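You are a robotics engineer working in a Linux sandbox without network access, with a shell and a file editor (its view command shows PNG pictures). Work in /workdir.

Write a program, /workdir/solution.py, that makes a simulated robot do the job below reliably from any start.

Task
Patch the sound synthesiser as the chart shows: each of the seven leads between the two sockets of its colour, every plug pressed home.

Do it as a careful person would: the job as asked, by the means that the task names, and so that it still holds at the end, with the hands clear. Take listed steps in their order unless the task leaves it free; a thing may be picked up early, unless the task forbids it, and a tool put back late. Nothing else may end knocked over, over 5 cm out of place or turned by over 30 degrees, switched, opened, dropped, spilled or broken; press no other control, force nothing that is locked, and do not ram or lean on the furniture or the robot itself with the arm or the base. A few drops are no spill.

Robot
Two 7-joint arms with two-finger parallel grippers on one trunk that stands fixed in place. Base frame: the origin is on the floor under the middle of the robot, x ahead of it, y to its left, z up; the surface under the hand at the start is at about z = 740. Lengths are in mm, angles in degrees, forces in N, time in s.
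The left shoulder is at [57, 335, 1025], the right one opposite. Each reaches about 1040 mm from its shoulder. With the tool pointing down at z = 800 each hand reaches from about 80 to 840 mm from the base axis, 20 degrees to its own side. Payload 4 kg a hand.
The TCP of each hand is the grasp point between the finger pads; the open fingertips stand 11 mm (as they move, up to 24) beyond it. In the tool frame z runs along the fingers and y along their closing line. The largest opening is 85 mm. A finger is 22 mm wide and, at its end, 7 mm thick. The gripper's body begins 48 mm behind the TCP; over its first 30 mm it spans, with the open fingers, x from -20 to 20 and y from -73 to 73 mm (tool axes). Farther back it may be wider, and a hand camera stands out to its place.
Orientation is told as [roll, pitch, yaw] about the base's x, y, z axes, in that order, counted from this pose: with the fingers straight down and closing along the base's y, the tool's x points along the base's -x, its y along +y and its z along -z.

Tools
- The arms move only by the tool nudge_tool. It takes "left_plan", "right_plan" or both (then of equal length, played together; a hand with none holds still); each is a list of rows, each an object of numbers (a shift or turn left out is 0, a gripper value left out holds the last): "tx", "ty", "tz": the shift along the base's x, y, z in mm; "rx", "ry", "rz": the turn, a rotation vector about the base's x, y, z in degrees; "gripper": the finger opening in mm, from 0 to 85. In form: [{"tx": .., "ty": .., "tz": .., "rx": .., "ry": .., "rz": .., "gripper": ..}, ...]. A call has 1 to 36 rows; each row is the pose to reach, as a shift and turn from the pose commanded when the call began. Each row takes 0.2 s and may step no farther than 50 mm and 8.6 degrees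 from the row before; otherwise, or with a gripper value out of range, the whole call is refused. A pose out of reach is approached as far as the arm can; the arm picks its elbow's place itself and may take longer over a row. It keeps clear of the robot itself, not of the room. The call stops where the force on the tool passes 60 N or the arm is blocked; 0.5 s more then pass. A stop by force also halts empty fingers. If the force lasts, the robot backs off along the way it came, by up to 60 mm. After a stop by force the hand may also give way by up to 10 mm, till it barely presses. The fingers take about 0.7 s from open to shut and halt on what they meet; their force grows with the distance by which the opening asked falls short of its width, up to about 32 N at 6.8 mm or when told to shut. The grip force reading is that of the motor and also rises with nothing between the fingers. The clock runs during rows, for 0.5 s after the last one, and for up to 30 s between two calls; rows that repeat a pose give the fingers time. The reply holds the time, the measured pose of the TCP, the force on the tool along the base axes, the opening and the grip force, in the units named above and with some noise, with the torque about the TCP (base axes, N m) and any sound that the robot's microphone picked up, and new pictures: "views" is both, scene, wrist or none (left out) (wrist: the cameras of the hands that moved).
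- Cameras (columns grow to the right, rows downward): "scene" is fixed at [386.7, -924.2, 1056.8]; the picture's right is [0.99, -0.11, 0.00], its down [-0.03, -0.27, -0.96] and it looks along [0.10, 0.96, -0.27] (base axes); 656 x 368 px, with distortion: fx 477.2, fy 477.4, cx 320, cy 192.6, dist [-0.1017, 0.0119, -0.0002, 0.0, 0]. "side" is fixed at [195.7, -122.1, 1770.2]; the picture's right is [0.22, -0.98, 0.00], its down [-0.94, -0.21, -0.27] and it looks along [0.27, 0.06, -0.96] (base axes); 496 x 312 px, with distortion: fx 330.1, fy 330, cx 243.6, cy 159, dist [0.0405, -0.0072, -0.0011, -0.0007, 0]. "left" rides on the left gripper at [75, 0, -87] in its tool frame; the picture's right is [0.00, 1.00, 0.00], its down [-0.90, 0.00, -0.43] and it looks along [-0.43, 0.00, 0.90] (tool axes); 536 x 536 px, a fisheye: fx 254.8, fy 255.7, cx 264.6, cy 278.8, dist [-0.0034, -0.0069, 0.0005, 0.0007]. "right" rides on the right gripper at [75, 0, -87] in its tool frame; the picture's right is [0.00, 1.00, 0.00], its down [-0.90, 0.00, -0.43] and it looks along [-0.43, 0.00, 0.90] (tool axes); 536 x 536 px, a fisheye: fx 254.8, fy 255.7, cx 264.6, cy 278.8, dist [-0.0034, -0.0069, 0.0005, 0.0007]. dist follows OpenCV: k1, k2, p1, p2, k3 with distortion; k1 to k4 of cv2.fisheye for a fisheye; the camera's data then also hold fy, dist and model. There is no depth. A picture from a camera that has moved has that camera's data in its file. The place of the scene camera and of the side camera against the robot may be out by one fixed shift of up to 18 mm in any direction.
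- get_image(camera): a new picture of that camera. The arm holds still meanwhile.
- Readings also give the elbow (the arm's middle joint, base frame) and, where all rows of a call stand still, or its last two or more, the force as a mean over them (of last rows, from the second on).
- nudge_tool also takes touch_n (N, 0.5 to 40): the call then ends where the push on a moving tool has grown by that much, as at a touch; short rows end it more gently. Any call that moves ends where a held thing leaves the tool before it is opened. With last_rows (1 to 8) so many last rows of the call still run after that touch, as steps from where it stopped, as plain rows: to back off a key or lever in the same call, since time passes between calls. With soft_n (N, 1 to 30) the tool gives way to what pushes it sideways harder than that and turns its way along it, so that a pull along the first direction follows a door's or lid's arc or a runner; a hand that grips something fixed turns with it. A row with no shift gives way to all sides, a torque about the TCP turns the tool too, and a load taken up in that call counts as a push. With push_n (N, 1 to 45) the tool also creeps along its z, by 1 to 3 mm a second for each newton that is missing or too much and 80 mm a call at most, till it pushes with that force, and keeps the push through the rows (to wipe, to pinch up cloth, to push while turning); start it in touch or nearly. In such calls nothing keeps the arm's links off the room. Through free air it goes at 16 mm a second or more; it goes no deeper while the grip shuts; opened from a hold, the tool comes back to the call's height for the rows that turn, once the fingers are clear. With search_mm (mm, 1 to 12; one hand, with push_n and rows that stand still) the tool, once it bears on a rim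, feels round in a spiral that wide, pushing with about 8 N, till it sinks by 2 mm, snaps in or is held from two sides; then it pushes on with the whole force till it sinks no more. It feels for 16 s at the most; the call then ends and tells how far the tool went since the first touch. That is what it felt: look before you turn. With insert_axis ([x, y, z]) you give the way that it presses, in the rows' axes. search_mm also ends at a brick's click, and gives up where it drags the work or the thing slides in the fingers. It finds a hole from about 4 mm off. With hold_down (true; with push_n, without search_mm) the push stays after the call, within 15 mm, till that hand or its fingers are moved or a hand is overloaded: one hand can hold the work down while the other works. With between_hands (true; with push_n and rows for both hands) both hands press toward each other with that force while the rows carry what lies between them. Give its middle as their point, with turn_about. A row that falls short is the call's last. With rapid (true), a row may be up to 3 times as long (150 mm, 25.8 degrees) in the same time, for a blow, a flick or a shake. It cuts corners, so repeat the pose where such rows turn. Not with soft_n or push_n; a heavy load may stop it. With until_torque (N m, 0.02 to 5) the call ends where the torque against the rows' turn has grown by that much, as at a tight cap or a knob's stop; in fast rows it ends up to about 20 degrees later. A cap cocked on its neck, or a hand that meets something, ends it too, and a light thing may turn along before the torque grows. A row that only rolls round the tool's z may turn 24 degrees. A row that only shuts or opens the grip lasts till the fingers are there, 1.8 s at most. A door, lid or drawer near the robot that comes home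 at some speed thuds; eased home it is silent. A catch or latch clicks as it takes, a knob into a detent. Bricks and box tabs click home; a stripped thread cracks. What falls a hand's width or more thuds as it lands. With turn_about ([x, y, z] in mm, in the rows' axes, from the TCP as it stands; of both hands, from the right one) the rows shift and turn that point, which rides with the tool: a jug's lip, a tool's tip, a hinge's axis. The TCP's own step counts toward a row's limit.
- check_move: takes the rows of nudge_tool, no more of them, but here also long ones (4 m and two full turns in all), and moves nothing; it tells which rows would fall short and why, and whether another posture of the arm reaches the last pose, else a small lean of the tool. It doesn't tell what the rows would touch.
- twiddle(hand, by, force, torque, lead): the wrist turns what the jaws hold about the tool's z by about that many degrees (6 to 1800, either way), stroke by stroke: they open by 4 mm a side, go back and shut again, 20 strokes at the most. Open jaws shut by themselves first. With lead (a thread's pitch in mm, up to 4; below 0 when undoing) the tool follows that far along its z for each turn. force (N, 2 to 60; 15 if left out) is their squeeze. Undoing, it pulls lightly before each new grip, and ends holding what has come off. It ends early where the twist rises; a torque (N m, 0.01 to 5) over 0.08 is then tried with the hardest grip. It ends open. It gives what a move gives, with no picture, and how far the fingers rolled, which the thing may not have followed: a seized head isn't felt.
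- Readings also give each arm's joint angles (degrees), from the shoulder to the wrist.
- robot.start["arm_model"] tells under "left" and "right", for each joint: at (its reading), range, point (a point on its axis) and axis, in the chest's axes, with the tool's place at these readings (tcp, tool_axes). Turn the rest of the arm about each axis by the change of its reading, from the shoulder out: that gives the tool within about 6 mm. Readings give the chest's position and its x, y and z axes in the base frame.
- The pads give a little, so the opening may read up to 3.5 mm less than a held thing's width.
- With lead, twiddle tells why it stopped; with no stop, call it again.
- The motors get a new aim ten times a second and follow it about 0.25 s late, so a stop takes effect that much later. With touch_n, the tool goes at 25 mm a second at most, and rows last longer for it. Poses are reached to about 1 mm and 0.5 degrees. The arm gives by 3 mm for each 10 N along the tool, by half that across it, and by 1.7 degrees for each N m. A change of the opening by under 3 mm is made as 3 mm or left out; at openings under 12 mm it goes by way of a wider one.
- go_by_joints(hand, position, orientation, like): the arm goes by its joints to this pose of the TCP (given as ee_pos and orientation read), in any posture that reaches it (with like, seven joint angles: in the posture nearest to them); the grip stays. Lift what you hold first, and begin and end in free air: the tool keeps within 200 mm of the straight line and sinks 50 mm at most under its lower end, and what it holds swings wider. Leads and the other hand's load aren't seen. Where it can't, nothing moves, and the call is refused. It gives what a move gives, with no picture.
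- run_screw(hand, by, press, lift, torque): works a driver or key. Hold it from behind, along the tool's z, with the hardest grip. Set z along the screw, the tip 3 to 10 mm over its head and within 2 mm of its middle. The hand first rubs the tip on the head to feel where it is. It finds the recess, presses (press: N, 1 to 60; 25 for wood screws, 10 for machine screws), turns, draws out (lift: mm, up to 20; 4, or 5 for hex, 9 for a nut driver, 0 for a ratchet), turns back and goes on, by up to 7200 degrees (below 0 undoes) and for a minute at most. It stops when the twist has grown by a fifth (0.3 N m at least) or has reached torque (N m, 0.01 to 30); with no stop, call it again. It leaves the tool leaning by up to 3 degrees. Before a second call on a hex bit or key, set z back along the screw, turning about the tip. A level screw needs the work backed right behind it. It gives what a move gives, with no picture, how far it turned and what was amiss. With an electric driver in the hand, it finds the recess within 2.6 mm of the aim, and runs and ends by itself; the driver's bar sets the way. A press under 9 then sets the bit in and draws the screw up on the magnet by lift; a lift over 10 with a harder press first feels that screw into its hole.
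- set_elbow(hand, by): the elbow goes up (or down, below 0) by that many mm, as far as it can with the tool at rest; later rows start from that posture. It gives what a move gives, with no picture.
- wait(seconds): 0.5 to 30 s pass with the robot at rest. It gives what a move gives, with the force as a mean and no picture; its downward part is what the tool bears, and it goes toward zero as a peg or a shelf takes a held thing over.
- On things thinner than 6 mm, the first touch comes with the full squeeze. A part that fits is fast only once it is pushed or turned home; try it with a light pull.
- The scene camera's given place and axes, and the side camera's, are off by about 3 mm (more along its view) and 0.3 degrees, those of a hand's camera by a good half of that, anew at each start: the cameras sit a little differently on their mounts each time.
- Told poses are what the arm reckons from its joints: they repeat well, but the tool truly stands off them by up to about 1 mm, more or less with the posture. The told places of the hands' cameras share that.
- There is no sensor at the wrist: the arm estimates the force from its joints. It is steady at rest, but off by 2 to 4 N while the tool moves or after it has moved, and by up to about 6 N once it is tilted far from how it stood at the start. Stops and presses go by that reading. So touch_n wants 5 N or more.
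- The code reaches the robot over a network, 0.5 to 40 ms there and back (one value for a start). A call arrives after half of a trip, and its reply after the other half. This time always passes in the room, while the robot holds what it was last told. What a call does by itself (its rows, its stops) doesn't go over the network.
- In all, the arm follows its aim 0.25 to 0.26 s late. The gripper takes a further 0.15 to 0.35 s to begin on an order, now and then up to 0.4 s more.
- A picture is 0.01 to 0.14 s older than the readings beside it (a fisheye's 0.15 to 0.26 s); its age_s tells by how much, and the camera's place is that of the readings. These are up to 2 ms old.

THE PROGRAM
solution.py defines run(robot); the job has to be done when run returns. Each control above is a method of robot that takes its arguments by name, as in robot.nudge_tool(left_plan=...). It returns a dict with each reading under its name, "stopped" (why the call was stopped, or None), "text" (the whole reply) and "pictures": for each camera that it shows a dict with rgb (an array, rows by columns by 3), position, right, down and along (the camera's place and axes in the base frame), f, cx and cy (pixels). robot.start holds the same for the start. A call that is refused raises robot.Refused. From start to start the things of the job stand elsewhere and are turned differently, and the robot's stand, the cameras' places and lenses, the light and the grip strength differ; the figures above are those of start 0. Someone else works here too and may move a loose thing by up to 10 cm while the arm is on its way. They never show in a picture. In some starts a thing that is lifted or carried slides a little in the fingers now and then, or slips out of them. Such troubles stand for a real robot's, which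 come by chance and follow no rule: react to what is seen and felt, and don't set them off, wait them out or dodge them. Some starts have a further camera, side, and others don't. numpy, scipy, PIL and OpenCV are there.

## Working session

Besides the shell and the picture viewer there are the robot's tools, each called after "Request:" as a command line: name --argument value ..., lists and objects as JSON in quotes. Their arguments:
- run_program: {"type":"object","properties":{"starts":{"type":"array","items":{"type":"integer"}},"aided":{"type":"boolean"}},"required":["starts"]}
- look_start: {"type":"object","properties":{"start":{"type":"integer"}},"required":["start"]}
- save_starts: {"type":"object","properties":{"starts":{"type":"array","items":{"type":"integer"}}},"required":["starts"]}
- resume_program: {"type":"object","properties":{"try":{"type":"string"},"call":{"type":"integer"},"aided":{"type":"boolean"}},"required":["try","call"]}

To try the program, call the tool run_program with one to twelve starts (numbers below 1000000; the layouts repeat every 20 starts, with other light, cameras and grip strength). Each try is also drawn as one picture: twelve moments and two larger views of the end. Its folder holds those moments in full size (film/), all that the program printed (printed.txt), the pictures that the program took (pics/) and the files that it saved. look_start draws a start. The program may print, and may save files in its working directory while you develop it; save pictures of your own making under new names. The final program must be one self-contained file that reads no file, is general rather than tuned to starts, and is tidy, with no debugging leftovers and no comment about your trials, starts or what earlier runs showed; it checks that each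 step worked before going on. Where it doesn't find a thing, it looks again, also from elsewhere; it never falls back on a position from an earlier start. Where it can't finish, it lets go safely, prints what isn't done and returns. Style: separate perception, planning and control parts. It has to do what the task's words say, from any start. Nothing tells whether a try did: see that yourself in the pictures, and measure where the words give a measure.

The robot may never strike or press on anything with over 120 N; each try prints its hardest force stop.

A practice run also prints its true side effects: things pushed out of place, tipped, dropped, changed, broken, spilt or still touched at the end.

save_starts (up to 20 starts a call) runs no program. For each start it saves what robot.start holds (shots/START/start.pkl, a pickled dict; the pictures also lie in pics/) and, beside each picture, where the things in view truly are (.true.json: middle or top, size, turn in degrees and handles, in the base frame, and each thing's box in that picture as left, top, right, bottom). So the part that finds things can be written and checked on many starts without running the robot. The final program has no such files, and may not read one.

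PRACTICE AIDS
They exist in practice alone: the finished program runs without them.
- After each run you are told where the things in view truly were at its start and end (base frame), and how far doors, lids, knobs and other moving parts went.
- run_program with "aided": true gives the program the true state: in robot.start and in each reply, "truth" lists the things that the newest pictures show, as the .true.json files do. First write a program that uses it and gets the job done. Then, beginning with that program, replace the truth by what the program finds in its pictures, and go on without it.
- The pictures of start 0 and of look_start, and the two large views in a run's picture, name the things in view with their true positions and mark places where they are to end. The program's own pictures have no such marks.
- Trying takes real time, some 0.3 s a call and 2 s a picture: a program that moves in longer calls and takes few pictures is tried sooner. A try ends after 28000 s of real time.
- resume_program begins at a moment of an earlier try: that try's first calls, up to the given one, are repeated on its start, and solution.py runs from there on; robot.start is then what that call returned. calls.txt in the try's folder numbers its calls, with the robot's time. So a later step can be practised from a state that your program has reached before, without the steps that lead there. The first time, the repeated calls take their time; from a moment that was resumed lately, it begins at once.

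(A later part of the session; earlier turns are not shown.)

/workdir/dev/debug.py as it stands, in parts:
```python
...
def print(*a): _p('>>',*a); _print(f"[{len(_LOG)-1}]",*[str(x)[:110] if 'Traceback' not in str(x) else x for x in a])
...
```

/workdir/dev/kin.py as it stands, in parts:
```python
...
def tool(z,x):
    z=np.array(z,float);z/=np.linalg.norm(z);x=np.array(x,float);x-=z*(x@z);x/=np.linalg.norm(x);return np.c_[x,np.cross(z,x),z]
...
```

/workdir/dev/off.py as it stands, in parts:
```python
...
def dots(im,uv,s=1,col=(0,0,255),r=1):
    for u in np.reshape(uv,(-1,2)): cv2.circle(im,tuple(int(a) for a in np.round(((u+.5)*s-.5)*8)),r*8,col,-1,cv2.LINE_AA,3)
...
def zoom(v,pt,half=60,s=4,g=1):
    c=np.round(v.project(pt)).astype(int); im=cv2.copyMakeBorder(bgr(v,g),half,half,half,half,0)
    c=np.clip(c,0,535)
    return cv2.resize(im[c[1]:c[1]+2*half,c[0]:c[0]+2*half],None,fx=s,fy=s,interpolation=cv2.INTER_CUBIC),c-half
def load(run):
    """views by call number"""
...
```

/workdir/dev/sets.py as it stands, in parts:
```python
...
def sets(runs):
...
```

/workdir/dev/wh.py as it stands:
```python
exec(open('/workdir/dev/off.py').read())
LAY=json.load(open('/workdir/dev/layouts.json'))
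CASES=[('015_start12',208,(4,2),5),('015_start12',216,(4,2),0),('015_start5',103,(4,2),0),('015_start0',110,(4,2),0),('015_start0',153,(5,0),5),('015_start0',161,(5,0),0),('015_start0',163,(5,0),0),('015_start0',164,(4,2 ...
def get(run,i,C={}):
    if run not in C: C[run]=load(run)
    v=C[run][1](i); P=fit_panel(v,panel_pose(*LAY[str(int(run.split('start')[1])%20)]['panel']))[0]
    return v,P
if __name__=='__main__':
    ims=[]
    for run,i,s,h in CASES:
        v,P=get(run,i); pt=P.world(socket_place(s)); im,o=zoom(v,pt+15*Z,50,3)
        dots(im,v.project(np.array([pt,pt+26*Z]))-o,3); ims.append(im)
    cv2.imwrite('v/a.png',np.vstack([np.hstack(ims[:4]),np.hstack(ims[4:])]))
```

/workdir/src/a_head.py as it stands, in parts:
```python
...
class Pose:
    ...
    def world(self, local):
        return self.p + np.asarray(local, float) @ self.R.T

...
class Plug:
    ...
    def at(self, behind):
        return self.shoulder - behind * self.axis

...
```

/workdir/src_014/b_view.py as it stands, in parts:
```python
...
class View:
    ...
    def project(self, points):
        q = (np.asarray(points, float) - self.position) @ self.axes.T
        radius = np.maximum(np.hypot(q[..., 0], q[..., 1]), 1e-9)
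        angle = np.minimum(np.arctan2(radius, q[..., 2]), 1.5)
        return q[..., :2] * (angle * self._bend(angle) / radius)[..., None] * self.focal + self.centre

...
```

```bash
cd /workdir && cat mk.sh dev/debug.py dev/off.py dev/sets.py dev/zs.py dev/ed.py dev/stat.py; ls runs dev; cp -r src src_016
```

```text
#!/bin/bash
cd /workdir; cat src/*.py > solution.py
for f in "$@"; do cat dev/$f.py >> solution.py; done
python3 -c "import solution" && python3 -m pyflakes solution.py 2>/dev/null | head


# ---- development only ----
import pickle as _pk, functools as _ft, traceback as _tb
np.set_printoptions(precision=1,suppress=True,linewidth=200)
_LOG=[]; _S={}
class _Proxy:
    def __init__(s,r): s.r=r; s.start=r.start; s.Refused=r.Refused; _LOG.append(('start',{},r.start)); _S['o']=r.start
    def __getattr__(s,n):
        f=getattr(s.r,n)
        def g(**k):
            o=f(**k); _LOG.append((n,k,o))
            if 'truth' in o: _S['truth']=o['truth']
            if 'left_ee_pos' in o:
                _S['o']=o
                if o.get('heard') or (o['stopped'] and 'as much as was asked' not in o['stopped']): _p('  !',o.get('heard'),(o['stopped'] or '')[:150])
            return o
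        return g
_TF=[]
def _p(*a): _TF.append(' '.join(map(str,(f"[{len(_LOG)-1}|{_S['o']['time']:.0f}]",)+a)))
_print=print
def print(*a): _p('>>',*a); _print(f"[{len(_LOG)-1}]",*[str(x)[:110] if 'Traceback' not in str(x) else x for x in a])
def _tr(colour,pt):
    t=[x for x in _S.get('truth',[]) if x['name']==colour+' plug']
    if not t: return ''
    x=min(t,key=lambda x:np.linalg.norm(np.array(x['centre'])-pt)); return f"err {pt-np.array(x['centre'])} tilt {x['tilt']}/{x['yaw']:.0f}"
def _wrapfn(name,show):
    f=globals()[name]
    def g(*a,**k):
        r=f(*a,**k); _p('  ',name,show(r,*a,**k)); return r
    globals()[name]=g
_wrapfn('hanging_plug',lambda r,views,c,spot:r and f"{len(views)} {r.score:.2f} off {r.middle-spot} tilt {angle_between(r.axis,-Z):.0f} "+_tr(c,r.at(10)))
_wrapfn('swing',lambda r,*a:f"{r:.1f}")
_wrapfn('held_plug',lambda r,own,c,g:f"{r.score:.2f} {g.shoulder} {grip_slant(g):.1f} -> {r.shoulder} {grip_slant(r):.1f} "+_tr(c,own.tool.world(r.at(10))))
_wrapfn("standing_plug",lambda r,v,c,p,s:f"{c} {s} h {r and round(r,1)}")
_wrapfn('moved_along_sight',lambda r,g,c,t,d:f"landed {d:.1f} {r.shoulder-g.shoulder} "+_tr(_S['job'].colour,t.world(g.at(10))))
def _wrapm(cls,name,show=None):
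    f=getattr(cls,name)
    def g(s,*a,**k):
        if cls is Job: _S['job']=s
        if not show: _p(name,s.colour,*[x for x in a if isinstance(x,(str,tuple))])
        r=f(s,*a,**k)
        if show: _p('  ',name,show(s,r,*a,**k))
        return r
    setattr(cls,name,g)
_wrapfn('air_grasp',lambda r,reach,plug,holder:f"gap {hand_gap(r,holder):.0f} rpy {Rotation.from_matrix(r.R@TOOL_DOWN.T).as_euler('xyz',degrees=True).round()}")
for _n in 'survey pick_up hand_over put_down plug_in unplug inspect face_socket'.split(): _wrapm(Job,_n)
_wrapm(Job,'close_on',lambda s,r,h,p:f"{h} w {s.arms.width(h)} f {s.arms.state[h+'_grasp_force']} {s.grips[h].shoulder} {grip_slant(s.grips[h]):.0f} at {p.middle}")
def _aim(s,r,h,so): _S['mouth']=r; return f"{r-s.room.socket(so)}"
_wrapm(Job,'aim',_aim)
def _ent(s,r,h,so,yaw):
    t=s.arms.pose(h); _S['level']=upright(s.grips[h],_S['mouth']+PIN*Z,yaw); d=(t.p-_S['level'].p)@turn(Z,yaw); return f"{r} fwd/left/z {d} F {s.arms.state[h+'_contact_force']} "+_tr(s.colour,t.world(s.grips[h].at(10)))
_wrapm(Job,'enter',_ent)
_wrapm(Arms,'press',lambda s,r,h,f,search=None:f"{f} {r[0].p-_S.get('level',r[0]).p} {r[1]}")
_wrapm(Arms,'take_posture',lambda s,r,h,j:f"{h} {np.degrees(s.joints(h)).round().astype(int)}")
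_ns=Job.next_step
def _next(s):
    if sum('>>' in x for x in _TF)>=_S.get('most',14) or _S['o']['time']>1000: raise RuntimeError('dev abort')
    _ns(s)
Job.next_step=_next
_run=run
def run(robot):
    try: _run(_Proxy(robot))
    except RuntimeError as e: print(str(e))
    except Exception: print(_tb.format_exc())
    finally:
        for n,k,o in _LOG:
            for p in o.get('pictures',{}).values(): p['rgb']=cv2.imencode('.png',np.asarray(p['rgb']))[1]
        open('trace.txt','w').write('\n'.join(_TF)+'\n')
        _pk.dump(_LOG,open('log.pkl','wb'))
import pickle,glob,json,time,sys,os
sys.path.insert(0,'/workdir')
from mont import mont
for _f in sorted(glob.glob('/workdir/src/*.py')): exec(compile(open(_f).read(),_f,'exec'))
np.set_printoptions(precision=2,suppress=True,linewidth=200)
def tpose(o,h): return Pose(np.array(o[h+'_ee_pos'],float),Rotation.from_euler('xyz',o[h+'_orientation'],degrees=True).as_matrix()@TOOL_DOWN)
def startview(i,h,mount=CAMERA_IN_TOOL):
    s=pickle.load(open(f'/workdir/shots/{i}/start.pkl','rb')); return View(s['pictures'][h],tpose(s,h),s[h+'_width'],mount)
def logviews(run):
    log=pickle.load(open(glob.glob(f'/workdir/runs/{run}*')[0]+'/log.pkl','rb')); last=None; out=[]
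    for n,k,o in log:
        if 'left_ee_pos' in o: last=o
        for h,p in o.get('pictures',{}).items():
            if np.ndim(p['rgb'])<3: p['rgb']=cv2.imdecode(p['rgb'],1)
            if h in HANDS and last: out.append((h,p,tpose(last,h),last[h+'_width'],last))
    return out
def bgr(v,g=1): return np.ascontiguousarray(np.clip((v.rgb/255)**g*255,0,255).astype(np.uint8)[...,::-1])
def dots(im,uv,s=1,col=(0,0,255),r=1):
    for u in np.reshape(uv,(-1,2)): cv2.circle(im,tuple(int(a) for a in np.round(((u+.5)*s-.5)*8)),r*8,col,-1,cv2.LINE_AA,3)
def runviews(run):
    d=glob.glob(f'/workdir/runs/{run}*')[0]; i=int(d.split('start')[-1])
    M={}; L=logviews(run)
    for h in HANDS:
        f=[x for x in L if x[0]==h and x[4].get('arm_model')]
        if f: M[h]=camera_mount([View(*f[0][1:4])]); continue
        if os.path.exists(f'/workdir/shots/{i}/start.pkl'): M[h]=camera_mount([startview(i,h)])
    return [(h,View(p,T,w,M[h]),o) for h,p,T,w,o in L]
def truths(i):
    T={}
    for f in glob.glob(f'/workdir/shots/{i}/pics/*.true.json'):
        for t in json.load(open(f))['things']:
            T.setdefault(t['name'],{})[tuple(t['centre'])]=t
    return {k:list(v.values()) for k,v in T.items()}
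def zoom(v,pt,half=60,s=4,g=1):
    c=np.round(v.project(pt)).astype(int); im=cv2.copyMakeBorder(bgr(v,g),half,half,half,half,0)
    c=np.clip(c,0,535)
    return cv2.resize(im[c[1]:c[1]+2*half,c[0]:c[0]+2*half],None,fx=s,fy=s,interpolation=cv2.INTER_CUBIC),c-half
def load(run):
    """views by call number"""
    d=glob.glob(f'/workdir/runs/{run}*')[0] if '_' not in run else f'/workdir/runs/{run}'
    log=pickle.load(open(d+'/log.pkl','rb')); st=log[0][2]; M={}
    dec=lambda p:{**p,'rgb':cv2.imdecode(p['rgb'],1) if np.ndim(p['rgb'])<3 else p['rgb']}
    for h in HANDS: M[h]=camera_mount([View(dec(st['pictures'][h]),tpose(st,h),st[h+'_width'])])
    def view(i):
        n,k,o=log[i]; h=k['camera']; last=[x[2] for x in log[:i] if 'left_ee_pos' in x[2]][-1]
        v=View(dec(o['pictures'][h]),tpose(last,h),last[h+'_width'],M[h]); v.hand=h; v.truth=o.get('truth'); return v
    return log,view
def sheet(run,calls,name='v/a.png',cols=3,scale=0.8,g=0.7):
    log,view=load(run); ims=[]
    for i in calls:
        if log[i][0]!='get_image': continue
        v=view(i); im=cv2.resize(bgr(v,g),None,fx=scale,fy=scale,interpolation=cv2.INTER_AREA); cv2.putText(im,f'{i} {v.hand[0]}',(4,18),0,.6,(0,255,255),1); ims.append(im)
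    while len(ims)%cols: ims.append(0*ims[0])
    cv2.imwrite(name,np.vstack([np.hstack(ims[k:k+cols]) for k in range(0,len(ims),cols)]))
exec(open('/workdir/dev/off.py').read())
import re,ast
LAY=json.load(open('/workdir/dev/layouts.json'))
def vec(s): return np.array([float(x) for x in re.findall(r'-?[\d.]+',s)])
def sets(runs):
    held=[];stand=[]
    for run in runs:
        log,view=load(run); L=open(f'/workdir/runs/{run}/trace.txt').read().split('\n'); P=panel_pose(*LAY[str(int(run.split('start')[1])%20)]['panel']); c=None; seen=set(); insp=False
        for l in L:
            if (m:=re.match(r'\[\d+\|\d+\] (plug_in|hand_over) (\w+)',l)): c=m[2]
            if (m:=re.match(r'\[(\d+)\|\d+\] +held_plug ([\d.]+) (\[.*?\]) ([\d.]+) -> (\[.*?\]) ([\d.]+)',l)):
                a=np.radians(float(m[4])); held.append((run,int(m[1]),c,Plug(vec(m[3]),np.array([np.sin(a),0,np.cos(a)])),vec(m[5]),view))
            if (m:=re.match(r'\[(\d+)\|\d+\] +standing_plug (\w+) (\(.*?\)) h (\S+)',l)):
                i=int(m[1]); s=ast.literal_eval(m[3]); two=log[i-1][0]=='get_image'
                for j in ([i-1,i] if two else [i]):
                    if (j,s) in seen: continue
                    seen.add((j,s)); stand.append((run,j,m[2],s,two,P,view))
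    return held,stand
_PF={}
def pfit(run,j,v,P):
    if (run,j) not in _PF:
        p,q=fit_panel(v,P)
        if q<.6: p,q=find_panel(v,P.p,120,bearing(P.R[:,0])+np.arange(-10,10.1,2.5))
        _PF[run,j]=p
    return _PF[run,j]
def trueh(v,c,mouth):
    t=[x for x in v.truth or [] if x['name']==c+' plug' and np.linalg.norm(np.array(x['centre'][:2])-mouth[:2])<8]
    return t[0]['centre'][2]-795 if t else None
# zoom on sockets: run call col row ...
exec(open('/workdir/dev/wh.py').read().replace("__name__=='__main__'","0"))
a=sys.argv[1:]; ims=[]
for spec in a:
    run,i,c,r=spec.split(','); v,P=get(run,int(i)); pt=P.world(socket_place((int(c),int(r)))); im,o=zoom(v,pt+12*Z,64,2.5,0.8)
    dots(im,v.project(np.array([pt]))-o,2.5,(0,255,0)); cv2.putText(im,f'{run[-2:]} {i}',(4,18),0,.6,(0,255,255),1); ims.append(im)
while len(ims)%4: ims.append(0*ims[0])
cv2.imwrite('v/a.png',np.vstack([np.hstack(ims[k:k+4]) for k in range(0,len(ims),4)]))
def sub(p,old,new,cnt=1):
    p='/workdir/src/'+p; s=open(p).read(); assert s.count(old)>=1,(p,old); open(p,'w').write(s.replace(old,new) if cnt==0 else s.replace(old,new,cnt))
def block(p,a,b,new):
    p='/workdir/src/'+p; s=open(p).read(); i=s.index(a); j=s.index(b,i+1) if b else len(s); open(p,'w').write(s[:i]+new+s[j:])
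import re,sys,collections,numpy as np
for run in sys.argv[1:]:
    L=open(f'/workdir/runs/{run}/trace.txt').read().split('\n'); out=[]; cur=None; grasps=[]
    for l in L:
        if (m:=re.match(r'\[(\d+)\|\d+\] plug_in (\w+) (\w+)',l)): cur=[f'{m[1]}{m[2][0]}{m[3][0].upper()}']; out.append(cur); sl=None
        elif re.match(r'\[\d+\|\d+\] [a-z]',l): cur=None
        elif cur is None: continue
        elif 'held_plug' in l and sl is None: sl=re.search(r'-> \[.*?\] ([\d.]+)',l)[1]; cur.append(f'/{float(sl):.0f}')
        elif 'landed' in l: cur.append('x')
        elif 'enter' in l: cur.append('e' if 'True' in l else 'F')
        elif 'press' in l: cur.append('S' if 'True' in l else 'n')
        elif '>>' in l: cur.append('!')
    print(run[-7:],' '.join(''.join(c) for c in out))
dev:
arch.py
base.py
calls.py
cam.py
debug.py
e1.py
e2.py
e3.py
e4.py
e5.py
e6.py
e7.py
e8.py
e9.py
ed.py
g1.py
g2.py
k1.py
k2.py
kin.py
lay.py
layouts.json
lean.py
mock.py
off.py
off40.npy
seat.py
sets.py
stat.py
swing.py
two.py
wh.py
zs.py

runs:
002_start0
003_start0
004_start0
005_start0
006_start0
007_start1
007_start2
007_start4
007_start5
007_start7
007_start8
008_start0
009_start0
010_start0
011_start0
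012_start0
012_start2
012_start5
012_start7
013_start1
013_start2
013_start5
013_start7
014_start0
014_start12
014_start5
014_start7
015_start0
015_start12
015_start5
015_start7
016_start0
016_start12
016_start5
016_start7
```

```bash
cd /workdir && cat dev/mock.py; cat sh.py; cat runs/016_start12/printed.txt; ls runs/016_start12
```

```text
exec(open('dev/off.py').read())
import collections
np.set_printoptions(precision=0)
LAY=json.load(open('dev/layouts.json'))
PATCH={'red': [(0, 0), (1, 0)], 'yellow': [(1, 1), (2, 0)], 'orange': [(2, 1), (3, 0)], 'blue': [(0, 1), (3, 1)], 'purple': [(3, 2), (4, 0)], 'green': [(1, 2), (4, 1)], 'white': [(4, 2), (5, 0)]}
class Mock:
    class Refused(Exception): pass
    def __init__(s,i):
        s.start=pickle.load(open(f'shots/{i}/start.pkl','rb')); s.i=i
        s.R={h:Reach(h,s.start['arm_model'][h],np.array(s.start['chest position'])) for h in HANDS}
        s.q={h:np.radians(s.start[h+'_joint angles']) for h in HANDS}; s.w=dict.fromkeys(HANDS,85.); s.t=0; s.notes=[]; s.where=''; s.n=0; s.gbj=[]; s.cmd={h:tpose(s.start,h) for h in HANDS}
        s.mingap=(1e9,'')
    def state(s):
        o=dict(stopped=None,time=s.t)
        for h in HANDS:
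            T=s.cmd[h]; o[h+'_ee_pos']=T.p.tolist(); o[h+'_orientation']=Rotation.from_matrix(T.R@TOOL_DOWN.T).as_euler('xyz',degrees=True).tolist()
            o[h+'_joint angles']=np.degrees(s.q[h]).tolist(); o[h+'_width']=s.w[h]; o[h+'_contact_force']=[0,0,0]
        return o
    def links(s,h):
        T,P,A=s.R[h]._chain(s.q[h]); f=np.linspace(0,1,7)[:,None]
        return np.r_[P[1]+f*(P[3]-P[1]),P[3]+f*(P[5]-P[3]),P[5]+f*(T.world(-130*Z)-P[5])]
    def nudge_tool(s,**k):
        s.n+=1; st=dict(s.cmd); N=0
        hs=[h for h in HANDS if h+'_plan' in k]; N=len(k[hs[0]+'_plan'])
        for j in range(N):
            for h in hs:
                r=k[h+'_plan'][j]
                T=Pose(st[h].p+[r.get(a,0) for a in('tx','ty','tz')],Rotation.from_rotvec([r.get(a,0) for a in('rx','ry','rz')],degrees=True).as_matrix()@st[h].R)
                d,a=s.cmd[h].gap(T); assert d<50 and a<8.6,(d,a)
                s.q[h],e=s.R[h]._solve(s.q[h],T); s.cmd[h]=T
                if e>0.03: s.notes.append(f'{s.where} {h} short {e:.2f} {T.p} {np.degrees(s.q[h])}'); s.cmd[h]=s.R[h]._chain(s.q[h])[0]
                if 'gripper' in r: s.w[h]=r['gripper'] or 11.2
                c=s.job.room.clearance(T) if s.job.room.panel else 99
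                if c<(-1 if s.where.startswith(('plug_in','pick_up')) else 5): s.notes.append(f'{s.where} {h} clearance {c:.0f} {T.p}')
            g=min(np.linalg.norm(s.links('left')[:,None]-s.links('right'),axis=2).min()-100,hand_gap(**s.cmd))
            if g<s.mingap[0]: s.mingap=(g,s.where)
        s.t+=0.2*N+0.5
        return s.state()
    def wait(s,seconds):
        s.t+=seconds; return s.state()
    def go_by_joints(s,hand,position,orientation,like):
        q,e=s.R[hand]._solve(np.radians(like),s.cmd[hand]); s.t+=2
        dev=max(s.R[hand]._chain(s.q[hand]+f*(q-s.q[hand]))[0].gap(s.cmd[hand])[0] for f in (.25,.5,.75))
        s.gbj.append(f"{s.where}:{hand[0]}:{dev:.0f}"); s.q[hand]=q
        if e>0.02: s.notes.append(f'{s.where} gbj fails')
        return s.state()
def lay(L,c):
    for x in L['plugs'][c]:
        if c in('purple','white'): yield Plug(np.array(x[:3]),np.array(x[3:]),1.); continue
        a=np.cross(Z,x[3:]); centre=np.array(x[:3])-10*np.array(x[3:]); y=L['plugs'][c][0][1]-L['panel'][1]
        if abs(y)>130 and a[1]*y>0: a=-a
        yield Plug(centre+10*a,a,1.)
def sim(i):
    L=LAY[str(i)]; m=Mock(i); job=Job(m); m.job=job; g=globals()
    job.room.panel=panel_pose(*L['panel']); ch=chart_pose(*L['chart']) if i!=9 else chart_pose(*job.room.panel.world((171,-87,-45)),-10,27)
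    class V: position=np.zeros(3)
    Arms.look=lambda s,h:V
    g['find_chart']=lambda *a:ch; g['read_chart']=lambda *a:PATCH
    g['lying_plugs']=lambda v,c,around,reach,least=0:[p for p in lay(L,c) if reach>300 or np.linalg.norm(p.middle-around)<reach]
    g['clutter_beside']=lambda *a:0
    g['hanging_plug']=lambda v,c,around:Plug(around+([-5,5,-16] if len(v)==1 else [0,0,-13]),unit([-.27,0,-1]) if any(fit_to_insert(x) for x in job.grips.values()) else -Z,1.); g['swing']=lambda *a:0.
    g['held_plug']=lambda o,c,gs,other=None:Plug(gs.shoulder,gs.axis,1.)
    g['standing_plug']=lambda *a:0.
    Job.panel_in=lambda s,v:s.room.panel
    Job.enter=lambda s,h,so,yaw:s.arms.move([{h:upright(s.grips[h],s.room.socket(so),yaw)}]) or True
    Arms.press=lambda s,h,f,search=None:(s.pose(h),True)
    for n in 'study_chart survey pick_up hand_over put_down plug_in unplug inspect finish'.split():
        def mk(n,f):
            def w(*a):
                m.where=n+'/'+(job.colour or '')[:3]; return f(*a)
            return w
        setattr(job,n,mk(n,getattr(job,n)))
    job.find_synthesiser=lambda:None
    try: job.do(); job.finish()
    except Setback as e: print('STOP',e)
    seen=collections.OrderedDict()
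    for n in m.notes: seen.setdefault(' '.join(n.split()[:3]),n)
    print(i,f't {m.t:.0f} calls {m.n} seated {len(job.room.seated)} gap {m.mingap[0]:.0f} {m.mingap[1]} gbj',*m.gbj)
    for n in list(seen.values())[:6]: print('    ',n)
if __name__=='__main__':
    for i in map(int,sys.argv[1:]): sim(i)
import sys
exec(open('/workdir/dev/off.py').read())
calls=[]
for a in sys.argv[2:]:
    calls+=list(range(int(a.split('-')[0]),int(a.split('-')[-1])+1))
sheet(sys.argv[1],calls)
[212] orange lead: a plug doesn't go home
[410] green lead: the plug moved as it was taken
[498] white lead: the plug moved as it was taken
[511] white lead: the plug moved as it was taken
[528] white lead: the plug moved as it was taken
[572] All seven leads are patched.
calls.txt
film
film.png
log.pkl
pics
printed.txt
solution.py
trace.txt
```

```bash
cd /workdir && grep -n "" runs/016_start12/trace.txt | sed -n '/plug_in orange/,/pick_up blue/p' | cut -c1-170 | head -70; grep "" runs/016_start5/trace.txt | sed -n '/plug_in orange/,/pick_up blue/p' | cut -c1-170 | head -70
```

```text
105:[179|247] plug_in orange right (3, 0)
106:[181|251]    held_plug 0.85 [10.3  0.  31.3] 40.0 -> [10.5  0.2 31.5] 40.2 err [ 1.4  2.  -1.2] tilt 0/118
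107:[181|251]    aim [0.2 0.3 0.2]
108:[183|254]    enter True fwd/left/z [ 1.7  0.2 -8.8] F [1.6, 2.9, 6.2] err [ 1.5  1.8 -1.6] tilt 1/118
109:[185|258]    press 22.0 [  1.    1.1 -12.5] False
110:[188|261]    standing_plug orange (3, 0) h 2.5
111:[191|265]    close_on right w 10.9 f 42.8 [ 9.6 -0.  32.9] 35 at [470.7 -16.3 800.4]
112:[193|268]    press 23.0 [  1.    0.6 -10.9] False
113:[196|270]    standing_plug orange (3, 0) h 4.0
114:[199|274]    close_on right w 10.9 f 42.9 [ 9.8  0.  32.6] 35 at [470.7 -16.3 801.9]
115:[201|277]    press 26.0 [  1.3   0.7 -10. ] False
116:[204|280]    standing_plug orange (3, 0) h 3.5
117:[207|284]    close_on right w 10.9 f 42.2 [ 9.3 -0.  32. ] 35 at [470.7 -16.3 801.4]
118:[209|287]    press 30.0 [  1.2   1.  -11.4] False
119:[212|290]    standing_plug orange (3, 0) h 3.5
120:[212|290] >> orange lead: a plug doesn't go home
121:[212|290] plug_in orange left (2, 1)
122:[214|293]    held_plug 0.77 [ 9.8 -0.  30.8] 39.4 -> [10.   0.  30.9] 39.4 err [-0.7 -0.2  0.5] tilt 1/-99
123:[214|293]    aim [ 0.6 -0.4 -0.1]
124:[218|298]    enter True fwd/left/z [-0.5 -0.4 -7.8] F [-0.9, 0.0, 3.0] err [-0.4 -0.3 -0. ] tilt 0/-99
125:[219|300]   ! snap 
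126:[220|301]    press 22.0 [ -0.3  -0.1 -13.7] True
127:[223|304]    standing_plug orange (2, 1) h 1.0
128:[223|304] pick_up blue
[173|254] plug_in orange right (3, 0)
[174|258]   ! None stopped in row 14 (right hand): the held thing left the tool; the commanded pose is now the measured one
[174|258] >> orange lead: stopped in row 14 (right hand): the held thing left the tool; the commanded pose is now the measured one
[174|258] hand_over orange left
[178|264]    hanging_plug 1 0.95 off [-3.7 40.8 -9.8] tilt 25 err [  7.7  30.4 -13.5] tilt 24/-132
[178|264]    swing 3.3
[182|268]    hanging_plug 1 0.95 off [ 1.1  7.4 -2. ] tilt 21 err [ 5.8 12.2 -6.8] tilt 21/-133
[182|268]    swing 0.0
[186|271]    hanging_plug 1 0.97 off [ 8.  -0.1 -2.2] tilt 16 err [13.   4.6 -7.1] tilt 21/-133
[186|271]    swing 1.0
[190|275]    hanging_plug 1 0.98 off [ 4.9 -1.3 -0.4] tilt 18 err [ 9.7  3.3 -5.2] tilt 21/-133
[190|275]    swing 0.0
[190|275]    hanging_plug 2 0.90 off [-3.8 -4.8  4.5] tilt 22 err [ 0.7 -0.2 -0.3] tilt 21/-133
[190|275]    air_grasp gap 136 rpy [ 26. -33.  57.]
[192|280]    close_on right w 11.2 f 34.6 [ 9.3 -0.  32.5] 35 at [404.8  60.4 879.5]
[193|280]    held_plug 0.60 [ 9.3 -0.  32.5] 35.2 -> [ 9.1  0.5 32.4] 34.7 err [0.  0.  0.2] tilt 21/-133
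[193|280] plug_in orange right (3, 0)
[195|284]    held_plug 0.78 [ 9.3 -0.  32.5] 35.2 -> [ 8.8 -1.  32. ] 34.7 err [ 0.5 -0.4  0.5] tilt 1/175
[195|284]    aim [ 0.2 -0.2 -0.5]
[198|288]    enter True fwd/left/z [-0.1  0.4 -7.6] F [-4.2, -2.7, 8.8] err [-0.1 -0.8  0.3] tilt 1/175
[199|290]   ! snap 
[200|291]    press 22.0 [  0.4   0.4 -13.8] True
[203|293]    standing_plug orange (3, 0) h 0.5
[203|293] plug_in orange left (2, 1)
[205|296]    held_plug 0.60 [11.6  0.  30.1] 45.9 -> [12.4 -0.1 30.9] 45.9 err [-0.2  0.1 -0.6] tilt 1/-180
[205|296]    aim [ 0.8  1.5 -0.4]
[208|300]    moved_along_sight landed 1.2 [ 1.3  0.1 -3.1] err [ 0.4  0.4 -1.2] tilt 1/-180
[210|301]    held_plug 0.60 [13.7  0.  27.8] 45.9 -> [13.1  0.8 27.1] 46.2 err [-2.9  2.1  0.9] tilt 1/-180
[210|301]    aim [ 0.7  0.9 -0.5]
[212|304]    moved_along_sight landed -1.2 [-1.3 -0.   3.2] err [-2.9  1.6  1.1] tilt 2/-180
[214|304]    held_plug 0.59 [11.7  0.7 30.3] 46.2 -> [11.4  0.1 30. ] 46.2 err [-0.2  0.1  0.1] tilt 1/-180
[214|304]    aim [ 0.4  0.5 -0.6]
[216|307]    moved_along_sight landed 0.7 [ 0.7  0.  -1.7] err [0.4 0.7 0.1] tilt 1/-180
[218|308]    held_plug 0.63 [12.2  0.1 28.2] 46.2 -> [12.2  0.7 28.5] 45.7 err [-1.3  1.6  0.5] tilt 1/-180
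[218|308]    aim [ 0.7  1.3 -0.5]
[222|317]   ! None stopped in row 3 (left hand): it sank and bears again, or is held from two sides; the commanded pose is now the measured one
[222|317]    press 18.0 [-34.6  63.7 -12. ] False
[222|317]    enter True fwd/left/z [-3.8 -0.4 -9.4] F [-0.4, 1.7, -0.2] err [-1.2  1.2  0.8] tilt 2/-180
[224|320]    press 22.0 [ -3.2   0.3 -11.1] False
[227|323]    standing_plug orange (2, 1) h 0.0
[230|327]    close_on left w 11.2 f 34.6 [ 9.4 -0.  32.4] 35 at [500.3 -77.9 798.3]
[232|330]    press 23.0 [ -0.1  -0.5 -11.2] False
[235|333]    standing_plug orange (2, 1) h 0.0
[235|333] pick_up blue
```

```bash
cd /workdir && python3 dev/zs.py 016_start12,181,3,0 016_start12,188,3,0 016_start12,204,3,0 016_start12,212,3,0 016_start5,205,2,1 016_start5,218,2,1 016_start5,227,2,1 016_start5,235,2,1
```

```text
(no output)
```

View /workdir/v/a.png

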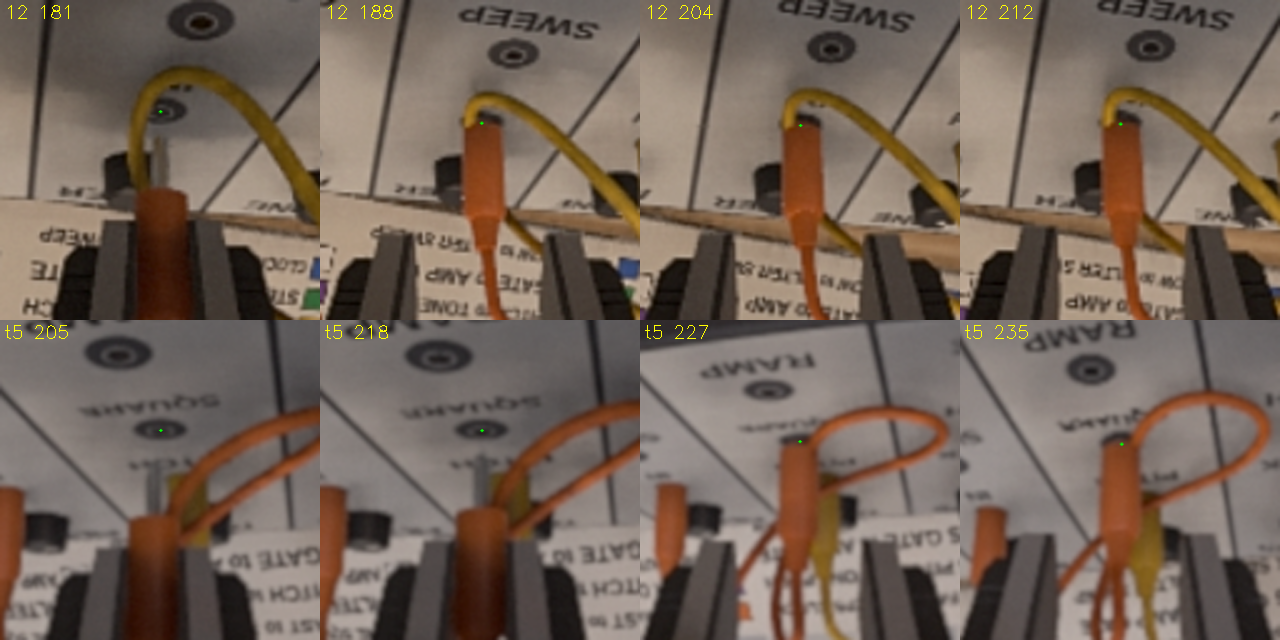

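```bash
cd /workdir && cat runs/01[3-6]*/trace.txt | grep '  ! ' | sed 's/^\[[0-9|]*\] *//' | sed 's/row [0-9]*/row N/' | cut -c1-110 | sort | uniq -c | sort -rn | head -20
python3 - <<'E'
import re,glob,numpy as np
D=[]
for f in glob.glob('runs/01[4-6]*/trace.txt'):
    for l in open(f):
        m=re.search(r'enter True fwd/left/z \[(.*?)\] F \[(.*?)\] err \[(.*?)\]',l)
        if m:
            a=[float(x) for x in m[1].split()]; F=[float(x) for x in m[2].split(',')]; e=[float(x) for x in m[3].split()]
            D.append((-a[2],-a[2]+e[2],F[2]))
D=np.array(D); print(len(D)); print(np.percentile(D,[0,5,25,50,75,95,100],axis=0))
E
sed -n '/inspect/,$p' runs/016_start12/trace.txt | cut -c1-150 | grep -v "h [01]\.[05]" | head -50
```

```text
     89 ! snap 
      6 ! pop 
      3 ! None stopped in row N (right hand): the held thing left the tool; the commanded pose is now the measured one
      3 ! None stopped in row N (right hand): the force on the tool passed its limit at 60 N (the readings are from af
      3 ! None stopped in row N (left hand): the held thing left the tool; the commanded pose is now the measured one
      1 ! thud stopped in row N (right hand): the held thing left the tool; the commanded pose is now the measured one
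      1 ! thud stopped in row N (left hand): the held thing left the tool; the commanded pose is now the measured one
      1 ! thud 
      1 ! pop, thud stopped in row N (right hand): the force on the tool passed its limit at 60 N (the readings are fr
      1 ! None stopped in row N (right hand): it sank and bears again, or is held from two sides; the commanded pose i
      1 ! None stopped in row N (left hand): it sank and bears again, or is held from two sides; the commanded pose is
48
[[ 5.4    6.3   -3.4  ]
 [ 6.905  6.8    0.15 ]
 [ 7.6    7.275  4.85 ]
 [ 7.95   7.75   6.15 ]
 [ 8.2    8.1    7.45 ]
 [ 8.73   8.995  9.76 ]
 [15.5   16.4   10.   ]]
[568|753] inspect white
[571|756]    standing_plug red (0, 0) h 2.5
[571|756]    standing_plug purple (3, 2) h 2.0
[571|756] put_down white
[572|758] >> All seven leads are patched.
```

```bash
cd /workdir && for r in 016_start5 016_start0; do sed -n '/inspect/,$p' runs/$r/trace.txt | cut -c1-150 | awk '{printf "%s | ", substr($0,index($0,"]")+1)}' | sed 's/ \+/ /g; s/standing_plug //g'; echo; echo; done; grep -n "pop" runs/01[4-6]*/trace.txt | head -30
```

```text
 inspect white | red (1, 0) h 1.0 | red (0, 0) h 2.5 | red (0, 0) h None | face_socket white left (0, 0) | red (0, 0) h None | ! None stopped in row 1 (left hand): the held thing left the tool; the commanded pose is now the measured one | close_on left w 10.8 f 34.8 [ 7.5 0. 40.7] 35 at [541.3 27.6 800.3] | press 23.0 [ 76.2 206.9 -6.5] False | red (0, 0) h None | yellow (2, 0) h 0.0 | yellow (1, 1) h 1.0 | orange (3, 0) h -1.0 | orange (2, 1) h 1.5 | blue (0, 1) h 0.5 | blue (3, 1) h -0.5 | purple (4, 0) h None | purple (4, 0) h 0.0 | purple (3, 2) h 0.0 | green (4, 1) h -1.0 | green (1, 2) h 0.0 | white (5, 0) h 0.0 | white (4, 2) h 0.0 | put_down white |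 >> All seven leads are patched. | 

 inspect white | red (1, 0) h 0.0 | red (0, 0) h 2.5 | red (0, 0) h 1.0 | yellow (2, 0) h 1.0 | yellow (1, 1) h 0.5 | orange (3, 0) h 1.5 | orange (2, 1) h -0.5 | blue (0, 1) h 0.0 | blue (3, 1) h 0.5 | purple (4, 0) h 1.5 | purple (3, 2) h 4.5 | purple (3, 2) h 0.5 | green (4, 1) h 6.0 | green (4, 1) h 0.0 | green (1, 2) h 0.5 | white (5, 0) h 4.2 | white (5, 0) h 0.0 | white (4, 2) h 0.0 | put_down white | >> All seven leads are patched. | 

runs/014_start0/trace.txt:190:[277|436]   ! pop 
runs/014_start0/trace.txt:350:[529|810]   ! pop 
runs/014_start5/trace.txt:184:[253|324]   ! pop, thud stopped in row 12 (right hand): the force on the tool passed its limit at 60 N (the readings are from after the stop); the commanded pose is now the m
runs/015_start0/trace.txt:66:[114|173]   ! pop 
runs/015_start12/trace.txt:59:[103|154]   ! pop 
runs/015_start5/trace.txt:68:[118|194]   ! pop 
runs/016_start7/trace.txt:407:[627|857]   ! pop 
```

```bash
cd /workdir && python3 - <<'E'
import pickle,glob
for d in sorted(glob.glob('runs/01[3-6]*')):
    log=pickle.load(open(d+'/log.pkl','rb')); last=None
    for i,(n,k,o) in enumerate(log):
        if o.get('stopped') and 'as much as was asked' not in o['stopped'] and 'sank' not in o['stopped']:
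            print(d[5:],i,o['stopped'][:75],'| before',last['left_width'],last['right_width'],'after',o['left_width'],o['right_width'],{a:len(b) for a,b in k.items() if 'plan' in a},o.get('heard'))
        if 'left_width' in o: last=o
print([o for n,k,o in log if o.get('heard')][0]['heard'], repr([o for n,k,o in log if o.get('heard')][0]['text']))
E
sed -n '/pick_up white/,$p' runs/016_start7/trace.txt | cut -c1-190 | grep -v swing | head -120
```

```text
013_start5 15 stopped in row 7 (left hand): the held thing left the tool; the commanded p | before 11.2 85.1 after 0.0 85.1 {'left_plan': 9} thud
014_start0 351 stopped in row 14 (right hand): the held thing left the tool; the commanded | before 11.2 11.2 after 11.2 0.0 {'left_plan': 15, 'right_plan': 15} None
014_start0 487 stopped in row 15 (left hand): the held thing left the tool; the commanded  | before 11.2 11.2 after 0.0 11.2 {'left_plan': 15, 'right_plan': 15} None
014_start12 299 stopped in row 1 (left hand): the held thing left the tool; the commanded p | before 3.8 11.2 after 0.0 11.2 {'left_plan': 2, 'right_plan': 2} None
014_start12 336 stopped in row 17 (right hand): the force on the tool passed its limit at 6 | before 85.1 11.2 after 85.1 11.2 {'left_plan': 17, 'right_plan': 17} None
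014_start12 337 stopped in row 16 (right hand): the force on the tool passed its limit at 6 | before 85.1 11.2 after 85.1 11.2 {'left_plan': 16, 'right_plan': 16} None
014_start5 253 stopped in row 12 (right hand): the force on the tool passed its limit at 6 | before 25.5 10.8 after 25.5 11.2 {'left_plan': 20, 'right_plan': 20} pop, thud
014_start7 245 stopped in row 16 (right hand): the force on the tool passed its limit at 6 | before 25.6 10.8 after 25.6 10.8 {'left_plan': 16, 'right_plan': 16} None
015_start12 92 stopped in row 3 (right hand): the held thing left the tool; the commanded  | before 25.6 11.2 after 25.6 0.0 {'right_plan': 3} None
015_start5 104 stopped in row 13 (right hand): the held thing left the tool; the commanded | before 25.5 11.2 after 85.1 0.0 {'left_plan': 21, 'right_plan': 21} thud
016_start5 174 stopped in row 14 (right hand): the held thing left the tool; the commanded | before 11.2 11.2 after 11.2 0.0 {'left_plan': 16, 'right_plan': 16} None
016_start5 543 stopped in row 1 (left hand): the held thing left the tool; the commanded p | before 29.3 85.1 after 10.8 85.1 {'left_plan': 1} None
snap "time: 95.5\nleft_ee_pos: [536.0, 315.0, 916.6]\nleft_orientation: [0.0, -37.7, -27.5]\nleft_contact_force: [-0.7, 1.0, -0.9]\nleft_mean force: [-0.83, 0.92, -0.88]\nleft_moment: [-0.21, -0.22, -0.12]\nleft_width: 11.2\nleft_grasp_force: 41.5\nleft_joint angles: [-62.9, 68.2, -98.4, 124.8, 92.8, 54.6, 135.7]\nleft_elbow: [226.0, 681.0, 1187.0]\nright_ee_pos: [547.0, 124.8, 816.4]\nright_orientation: [-0.1, -35.4, 17.6]\nright_contact_force: [-4.6, -5.0, 21.0]\nright_mean force: [-3.15, -3.62, 17.41]\nright_moment: [-0.23, -0.12, -0.02]\nright_width: 11.2\nright_grasp_force: 41.7\nright_joint angles: [25.0, 58.4, -47.8, 91.6, 95.7, 52.3, 79.0]\nright_elbow: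 [385.7, -186.1, 1248.9]\nright joints allow a turn about the tool's z of: [260.0, -90.0]\nchest position: [-0.5, -0.2, 1024.7]\nchest axes: [[1.0, 0.0, 0.0005], [0.0, 1.0, 0.0002], [-0.0005, -0.0002, 1.0]]\nheard: snap"
[447|625] pick_up white
[454|634]    close_on right w 11.2 f 41.4 [13.8 -0.  19.3] 90 at [ 420.5 -195.3  745.5]
[455|637] hand_over white right
[459|645]    hanging_plug 1 0.90 off [ 8.6 -0.3  1.7] tilt 3 
[463|649]    hanging_plug 1 0.91 off [6.5 4.6 0.5] tilt 3 
[467|652]    hanging_plug 1 0.77 off [ 7.6  4.4 -1. ] tilt 8 
[471|656]    hanging_plug 1 0.77 off [ 8.1  4.2 -1.3] tilt 8 
[471|656]    hanging_plug 2 0.83 off [6.3 4.9 0.5] tilt 3 
[471|656]    air_grasp gap 122 rpy [ -3. -36. -34.]
[473|660]    close_on left w 11.2 f 42.4 [ 9.8 -0.  32.4] 36 at [ 446.9 -124.1  875.5]
[474|660]    held_plug 0.78 [ 9.8 -0.  32.4] 36.4 -> [ 9.4 -0.3 31.7] 36.4 
[474|660] hand_over white left
[481|674]    hanging_plug 1 0.76 off [-14.3 -40.5   3.9] tilt 19 
[485|677]    hanging_plug 1 0.88 off [-15.6 -28.1   0.1] tilt 9 
[485|677]    hanging_plug 2 0.82 off [ -6.4 -23.1  -5.7] tilt 18 
[485|677]    air_grasp gap 143 rpy [ 22. -34.  66.]
[487|683]    close_on right w 11.2 f 41.7 [10.1  0.  31.8] 39 at [434.2 187.8 869.3]
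[488|683]    held_plug 0.80 [10.1  0.  31.8] 38.8 -> [ 5.5 -0.4 26.2] 38.8 
[490|686] >> white lead: the plug moved as it was taken
[490|686] hand_over white left
[494|691]    hanging_plug 1 0.75 off [-13.  -34.4   0.9] tilt 19 
[498|694]    hanging_plug 1 0.88 off [-16.3 -24.1  -0.8] tilt 10 
[498|694]    hanging_plug 2 0.81 off [ -6.2 -18.8  -7.5] tilt 18 
[498|694]    air_grasp gap 142 rpy [ 22. -34.  66.]
[500|699]    close_on right w 11.2 f 42.3 [ 9.6 -0.  31.4] 39 at [434.4 192.2 867.5]
[501|699]    held_plug 0.80 [ 9.6 -0.  31.4] 39.3 -> [ 5.4 -0.6 26.3] 39.3 
[503|702] >> white lead: the plug moved as it was taken
[503|702] hand_over white left
[507|707]    hanging_plug 1 0.77 off [-11.7 -29.4  -1.4] tilt 17 
[511|710]    hanging_plug 1 0.87 off [-21.  -24.5   0.7] tilt 8 
[511|710]    hanging_plug 2 0.82 off [ -6.5 -17.1  -8.1] tilt 18 
[511|710]    air_grasp gap 142 rpy [ 22. -34.  66.]
[513|715]    close_on right w 11.2 f 41.6 [ 9.7 -0.  31.7] 39 at [434.1 193.8 866.9]
[514|715]    held_plug 0.76 [ 9.7 -0.  31.7] 39.0 -> [ 5.2 -0.5 26.1] 38.8 
[516|718] >> white lead: the plug moved as it was taken
[516|718] hand_over white left
[520|723]    hanging_plug 1 0.77 off [ -9.4 -23.4  -4.2] tilt 16 
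[524|726]    hanging_plug 1 0.90 off [-18.1 -21.8  -1.5] tilt 9 
[524|726]    hanging_plug 2 0.83 off [ -6.1 -16.   -7.9] tilt 17 
[524|726]    air_grasp gap 140 rpy [ 21. -34.  66.]
[526|732]    close_on right w 11.2 f 41.7 [ 9.4  0.  31.7] 39 at [434.5 195.  867.1]
[527|732]    held_plug 0.77 [ 9.4  0.  31.7] 38.9 -> [ 6.1 -0.6 27.8] 38.6 
[529|734] >> white lead: the plug moved as it was taken
[529|734] hand_over white left
[533|739]    hanging_plug 1 0.73 off [ -7.2 -17.5  -7.1] tilt 16 
[537|742]    hanging_plug 1 0.89 off [-12.6 -17.7  -4. ] tilt 15 
[537|742]    hanging_plug 2 0.82 off [ -5.9 -14.5  -8.1] tilt 16 
[537|742]    air_grasp gap 139 rpy [ 20. -34.  67.]
[539|748]    close_on right w 11.2 f 41.7 [ 9.5  0.  31.6] 38 at [434.7 196.4 866.9]
[540|748]    held_plug 0.73 [ 9.5  0.  31.6] 38.1 -> [ 6.  -0.5 27.2] 38.1 
[542|750] >> white lead: the plug moved as it was taken
[542|750] hand_over white left
[546|756]    hanging_plug 1 0.73 off [ -8.7 -21.2  -4.9] tilt 17 
[550|758]    hanging_plug 1 0.89 off [-12.2 -17.7  -3.6] tilt 15 
[550|758]    hanging_plug 2 0.81 off [ -5.5 -14.6  -7.6] tilt 18 
[550|758]    air_grasp gap 140 rpy [ 22. -34.  66.]
[552|764]    close_on right w 11.2 f 41.7 [10.3 -0.  30.7] 40 at [435.  196.3 867.4]
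[553|764]    held_plug 0.77 [10.3 -0.  30.7] 39.7 -> [ 6.1 -0.5 25.6] 39.5 
[555|766] >> white lead: the plug moved as it was taken
[555|766] hand_over white left
[559|771]    hanging_plug 1 0.74 off [ -8.2 -19.5  -5.9] tilt 16 
[563|775]    hanging_plug 1 0.89 off [-17.  -19.3  -2.1] tilt 8 
[563|775]    hanging_plug 2 0.82 off [ -5.7 -13.9  -8.4] tilt 18 
[563|775]    air_grasp gap 140 rpy [ 21. -34.  66.]
[565|780]    close_on right w 11.2 f 41.3 [ 9.8  0.  32.3] 38 at [434.9 197.1 866.6]
[566|780]    held_plug 0.79 [ 9.8  0.  32.3] 38.3 -> [ 5.5 -0.7 26.8] 38.8 
[568|782] >> white lead: the plug moved as it was taken
[568|782] hand_over white left
[572|787]    hanging_plug 1 0.74 off [ -9.  -21.4  -4.5] tilt 17 
[576|791]    hanging_plug 1 0.73 off [ -8.  -18.7  -6.2] tilt 16 
[580|794]    hanging_plug 1 0.88 off [-19.2 -19.8  -0.8] tilt 9 
[580|794]    hanging_plug 2 0.81 off [ -5.4 -13.2  -8.4] tilt 18 
[580|794]    air_grasp gap 141 rpy [ 22. -34.  65.]
[582|800]    close_on right w 11.2 f 42.0 [ 9.9 -0.  31.6] 39 at [435.2 197.8 866.6]
[583|800]    held_plug 0.80 [ 9.9 -0.  31.6] 39.2 -> [ 5.6 -0.5 26.4] 39.2 
[585|802] >> white lead: the plug moved as it was taken
[585|802] hand_over white left
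[589|808]    hanging_plug 1 0.73 off [-13.8 -31.4   1.1] tilt 20 
[593|811]    hanging_plug 1 0.87 off [-15.9 -18.6  -2.3] tilt 10 
[593|811]    hanging_plug 2 0.81 off [ -5.9 -13.1  -8.5] tilt 18 
[593|811]    air_grasp gap 140 rpy [ 22. -34.  65.]
[595|816]    close_on right w 11.2 f 41.5 [10.2  0.  31.3] 39 at [434.6 197.9 866.5]
[596|816]    held_plug 0.80 [10.2  0.  31.3] 38.8 -> [ 6.  -0.6 26. ] 39.3 
[598|818] >> white lead: the plug moved as it was taken
[598|818] hand_over white left
[602|823]    hanging_plug 1 0.74 off [-10.4 -22.7  -3.3] tilt 18 
[606|826]    hanging_plug 1 0.89 off [-21.5 -19.9  -0.1] tilt 10 
[606|826]    hanging_plug 2 0.81 off [ -5.8 -12.   -8.9] tilt 16 
[606|826]    air_grasp gap 138 rpy [ 19. -34.  67.]
[608|832]    close_on right w 11.2 f 41.7 [ 9.3  0.  31.3] 38 at [434.8 199.  866.1]
[609|832]    held_plug 0.79 [ 9.3  0.  31.3] 37.6 -> [ 9.3 -0.4 31.2] 37.9 
[609|832] plug_in white right (5, 0)
[611|836]    held_plug 0.82 [ 9.3  0.  31.3] 37.6 -> [ 9.5 -0.3 31.6] 37.6 
[611|836]    aim [-0.3  1.6  0.3]
[614|839]    enter True fwd/left/z [ 0.5  0.7 -7.7] F [2.3, 0.2, 3.5] 
[615|842]   ! snap 
[616|843]    press 22.0 [  0.2   0.6 -14.8] True
[619|846]    standing_plug white (5, 0) h 0.0
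[619|846] plug_in white left (4, 2)
[621|848]    held_plug 0.79 [ 9.8 -0.  32.4] 36.4 -> [ 4.9 -0.4 25.8] 36.1 
[621|848] >> white lead: the plug has shifted in the fingers
[621|848] unplug white right (5, 0)
[621|848] face_socket white right (5, 0)
[623|852]    standing_plug white (5, 0) h 0.0
[626|855]    close_on right w 11.2 f 42.1 [ 9.8 -0.  32.8] 35 at [577.5 -90.1 797.6]
[627|857]   ! pop 
[628|858] hand_over white right
[635|868]    hanging_plug 1 0.66 off [-15.2 -20.6  -6. ] tilt 10 
[639|872]    hanging_plug 1 0.65 off [ 25.5 -26.    7. ] tilt 13 
[643|875]    hanging_plug 1 0.66 off [ 26.8 -26.5   6.5] tilt 14 
[643|875]    hanging_plug 2 0.71 off [-25.1  14.2   7.3] tilt 38 
[643|875]    air_grasp gap 176 rpy [-47. -55.  11.]
[644|878] >> white lead: the left hand fell short by 55 mm and 2 degrees
[644|878] put_down white
[645|879] >> Stopped: the left hand fell short by 375 mm and 57 degrees
[645|879] put_down white
[646|880] >> Stopped: the left hand fell short by 366 mm and 56 degrees
[646|880] >> Not patched: white
```

```bash
cd /workdir && cat > dev/hw.py <<'E'
exec(open('/workdir/dev/sets.py').read())
RUNS=sorted(os.path.basename(d) for d in glob.glob('/workdir/runs/01[4-9]*')+glob.glob('/workdir/runs/02*'))
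def build():
    held,_=sets(RUNS); out=[]
    for run,i,c,g,res,view in held:
        v=view(i); v.maps={}; out.append((run,i,c,g,res,v))
    return out
if __name__=='__main__':
    H=build(); W=[h for h in H if h[2]=='white']; print(len(H),len(W)); ims=[]
    for run,i,c,g,res,v in W[::2][:24]:
        im,o=zoom(v,v.tool.world(g.at(4)),52,2,0.8)
        dots(im,v.project(v.tool.world(np.array([g.shoulder,g.tip])))-o,2,(0,255,0)); cv2.putText(im,f'{run[1:3]}/{run[9:]} {i}',(4,14),0,.45,(0,255,255),1); ims.append(im)
    while len(ims)%6: ims.append(0*ims[0])
    cv2.imwrite('v/a.png',np.vstack([np.hstack(ims[k:k+6]) for k in range(0,len(ims),6)]))
E
python3 dev/hw.py
```

```text
167 39
```

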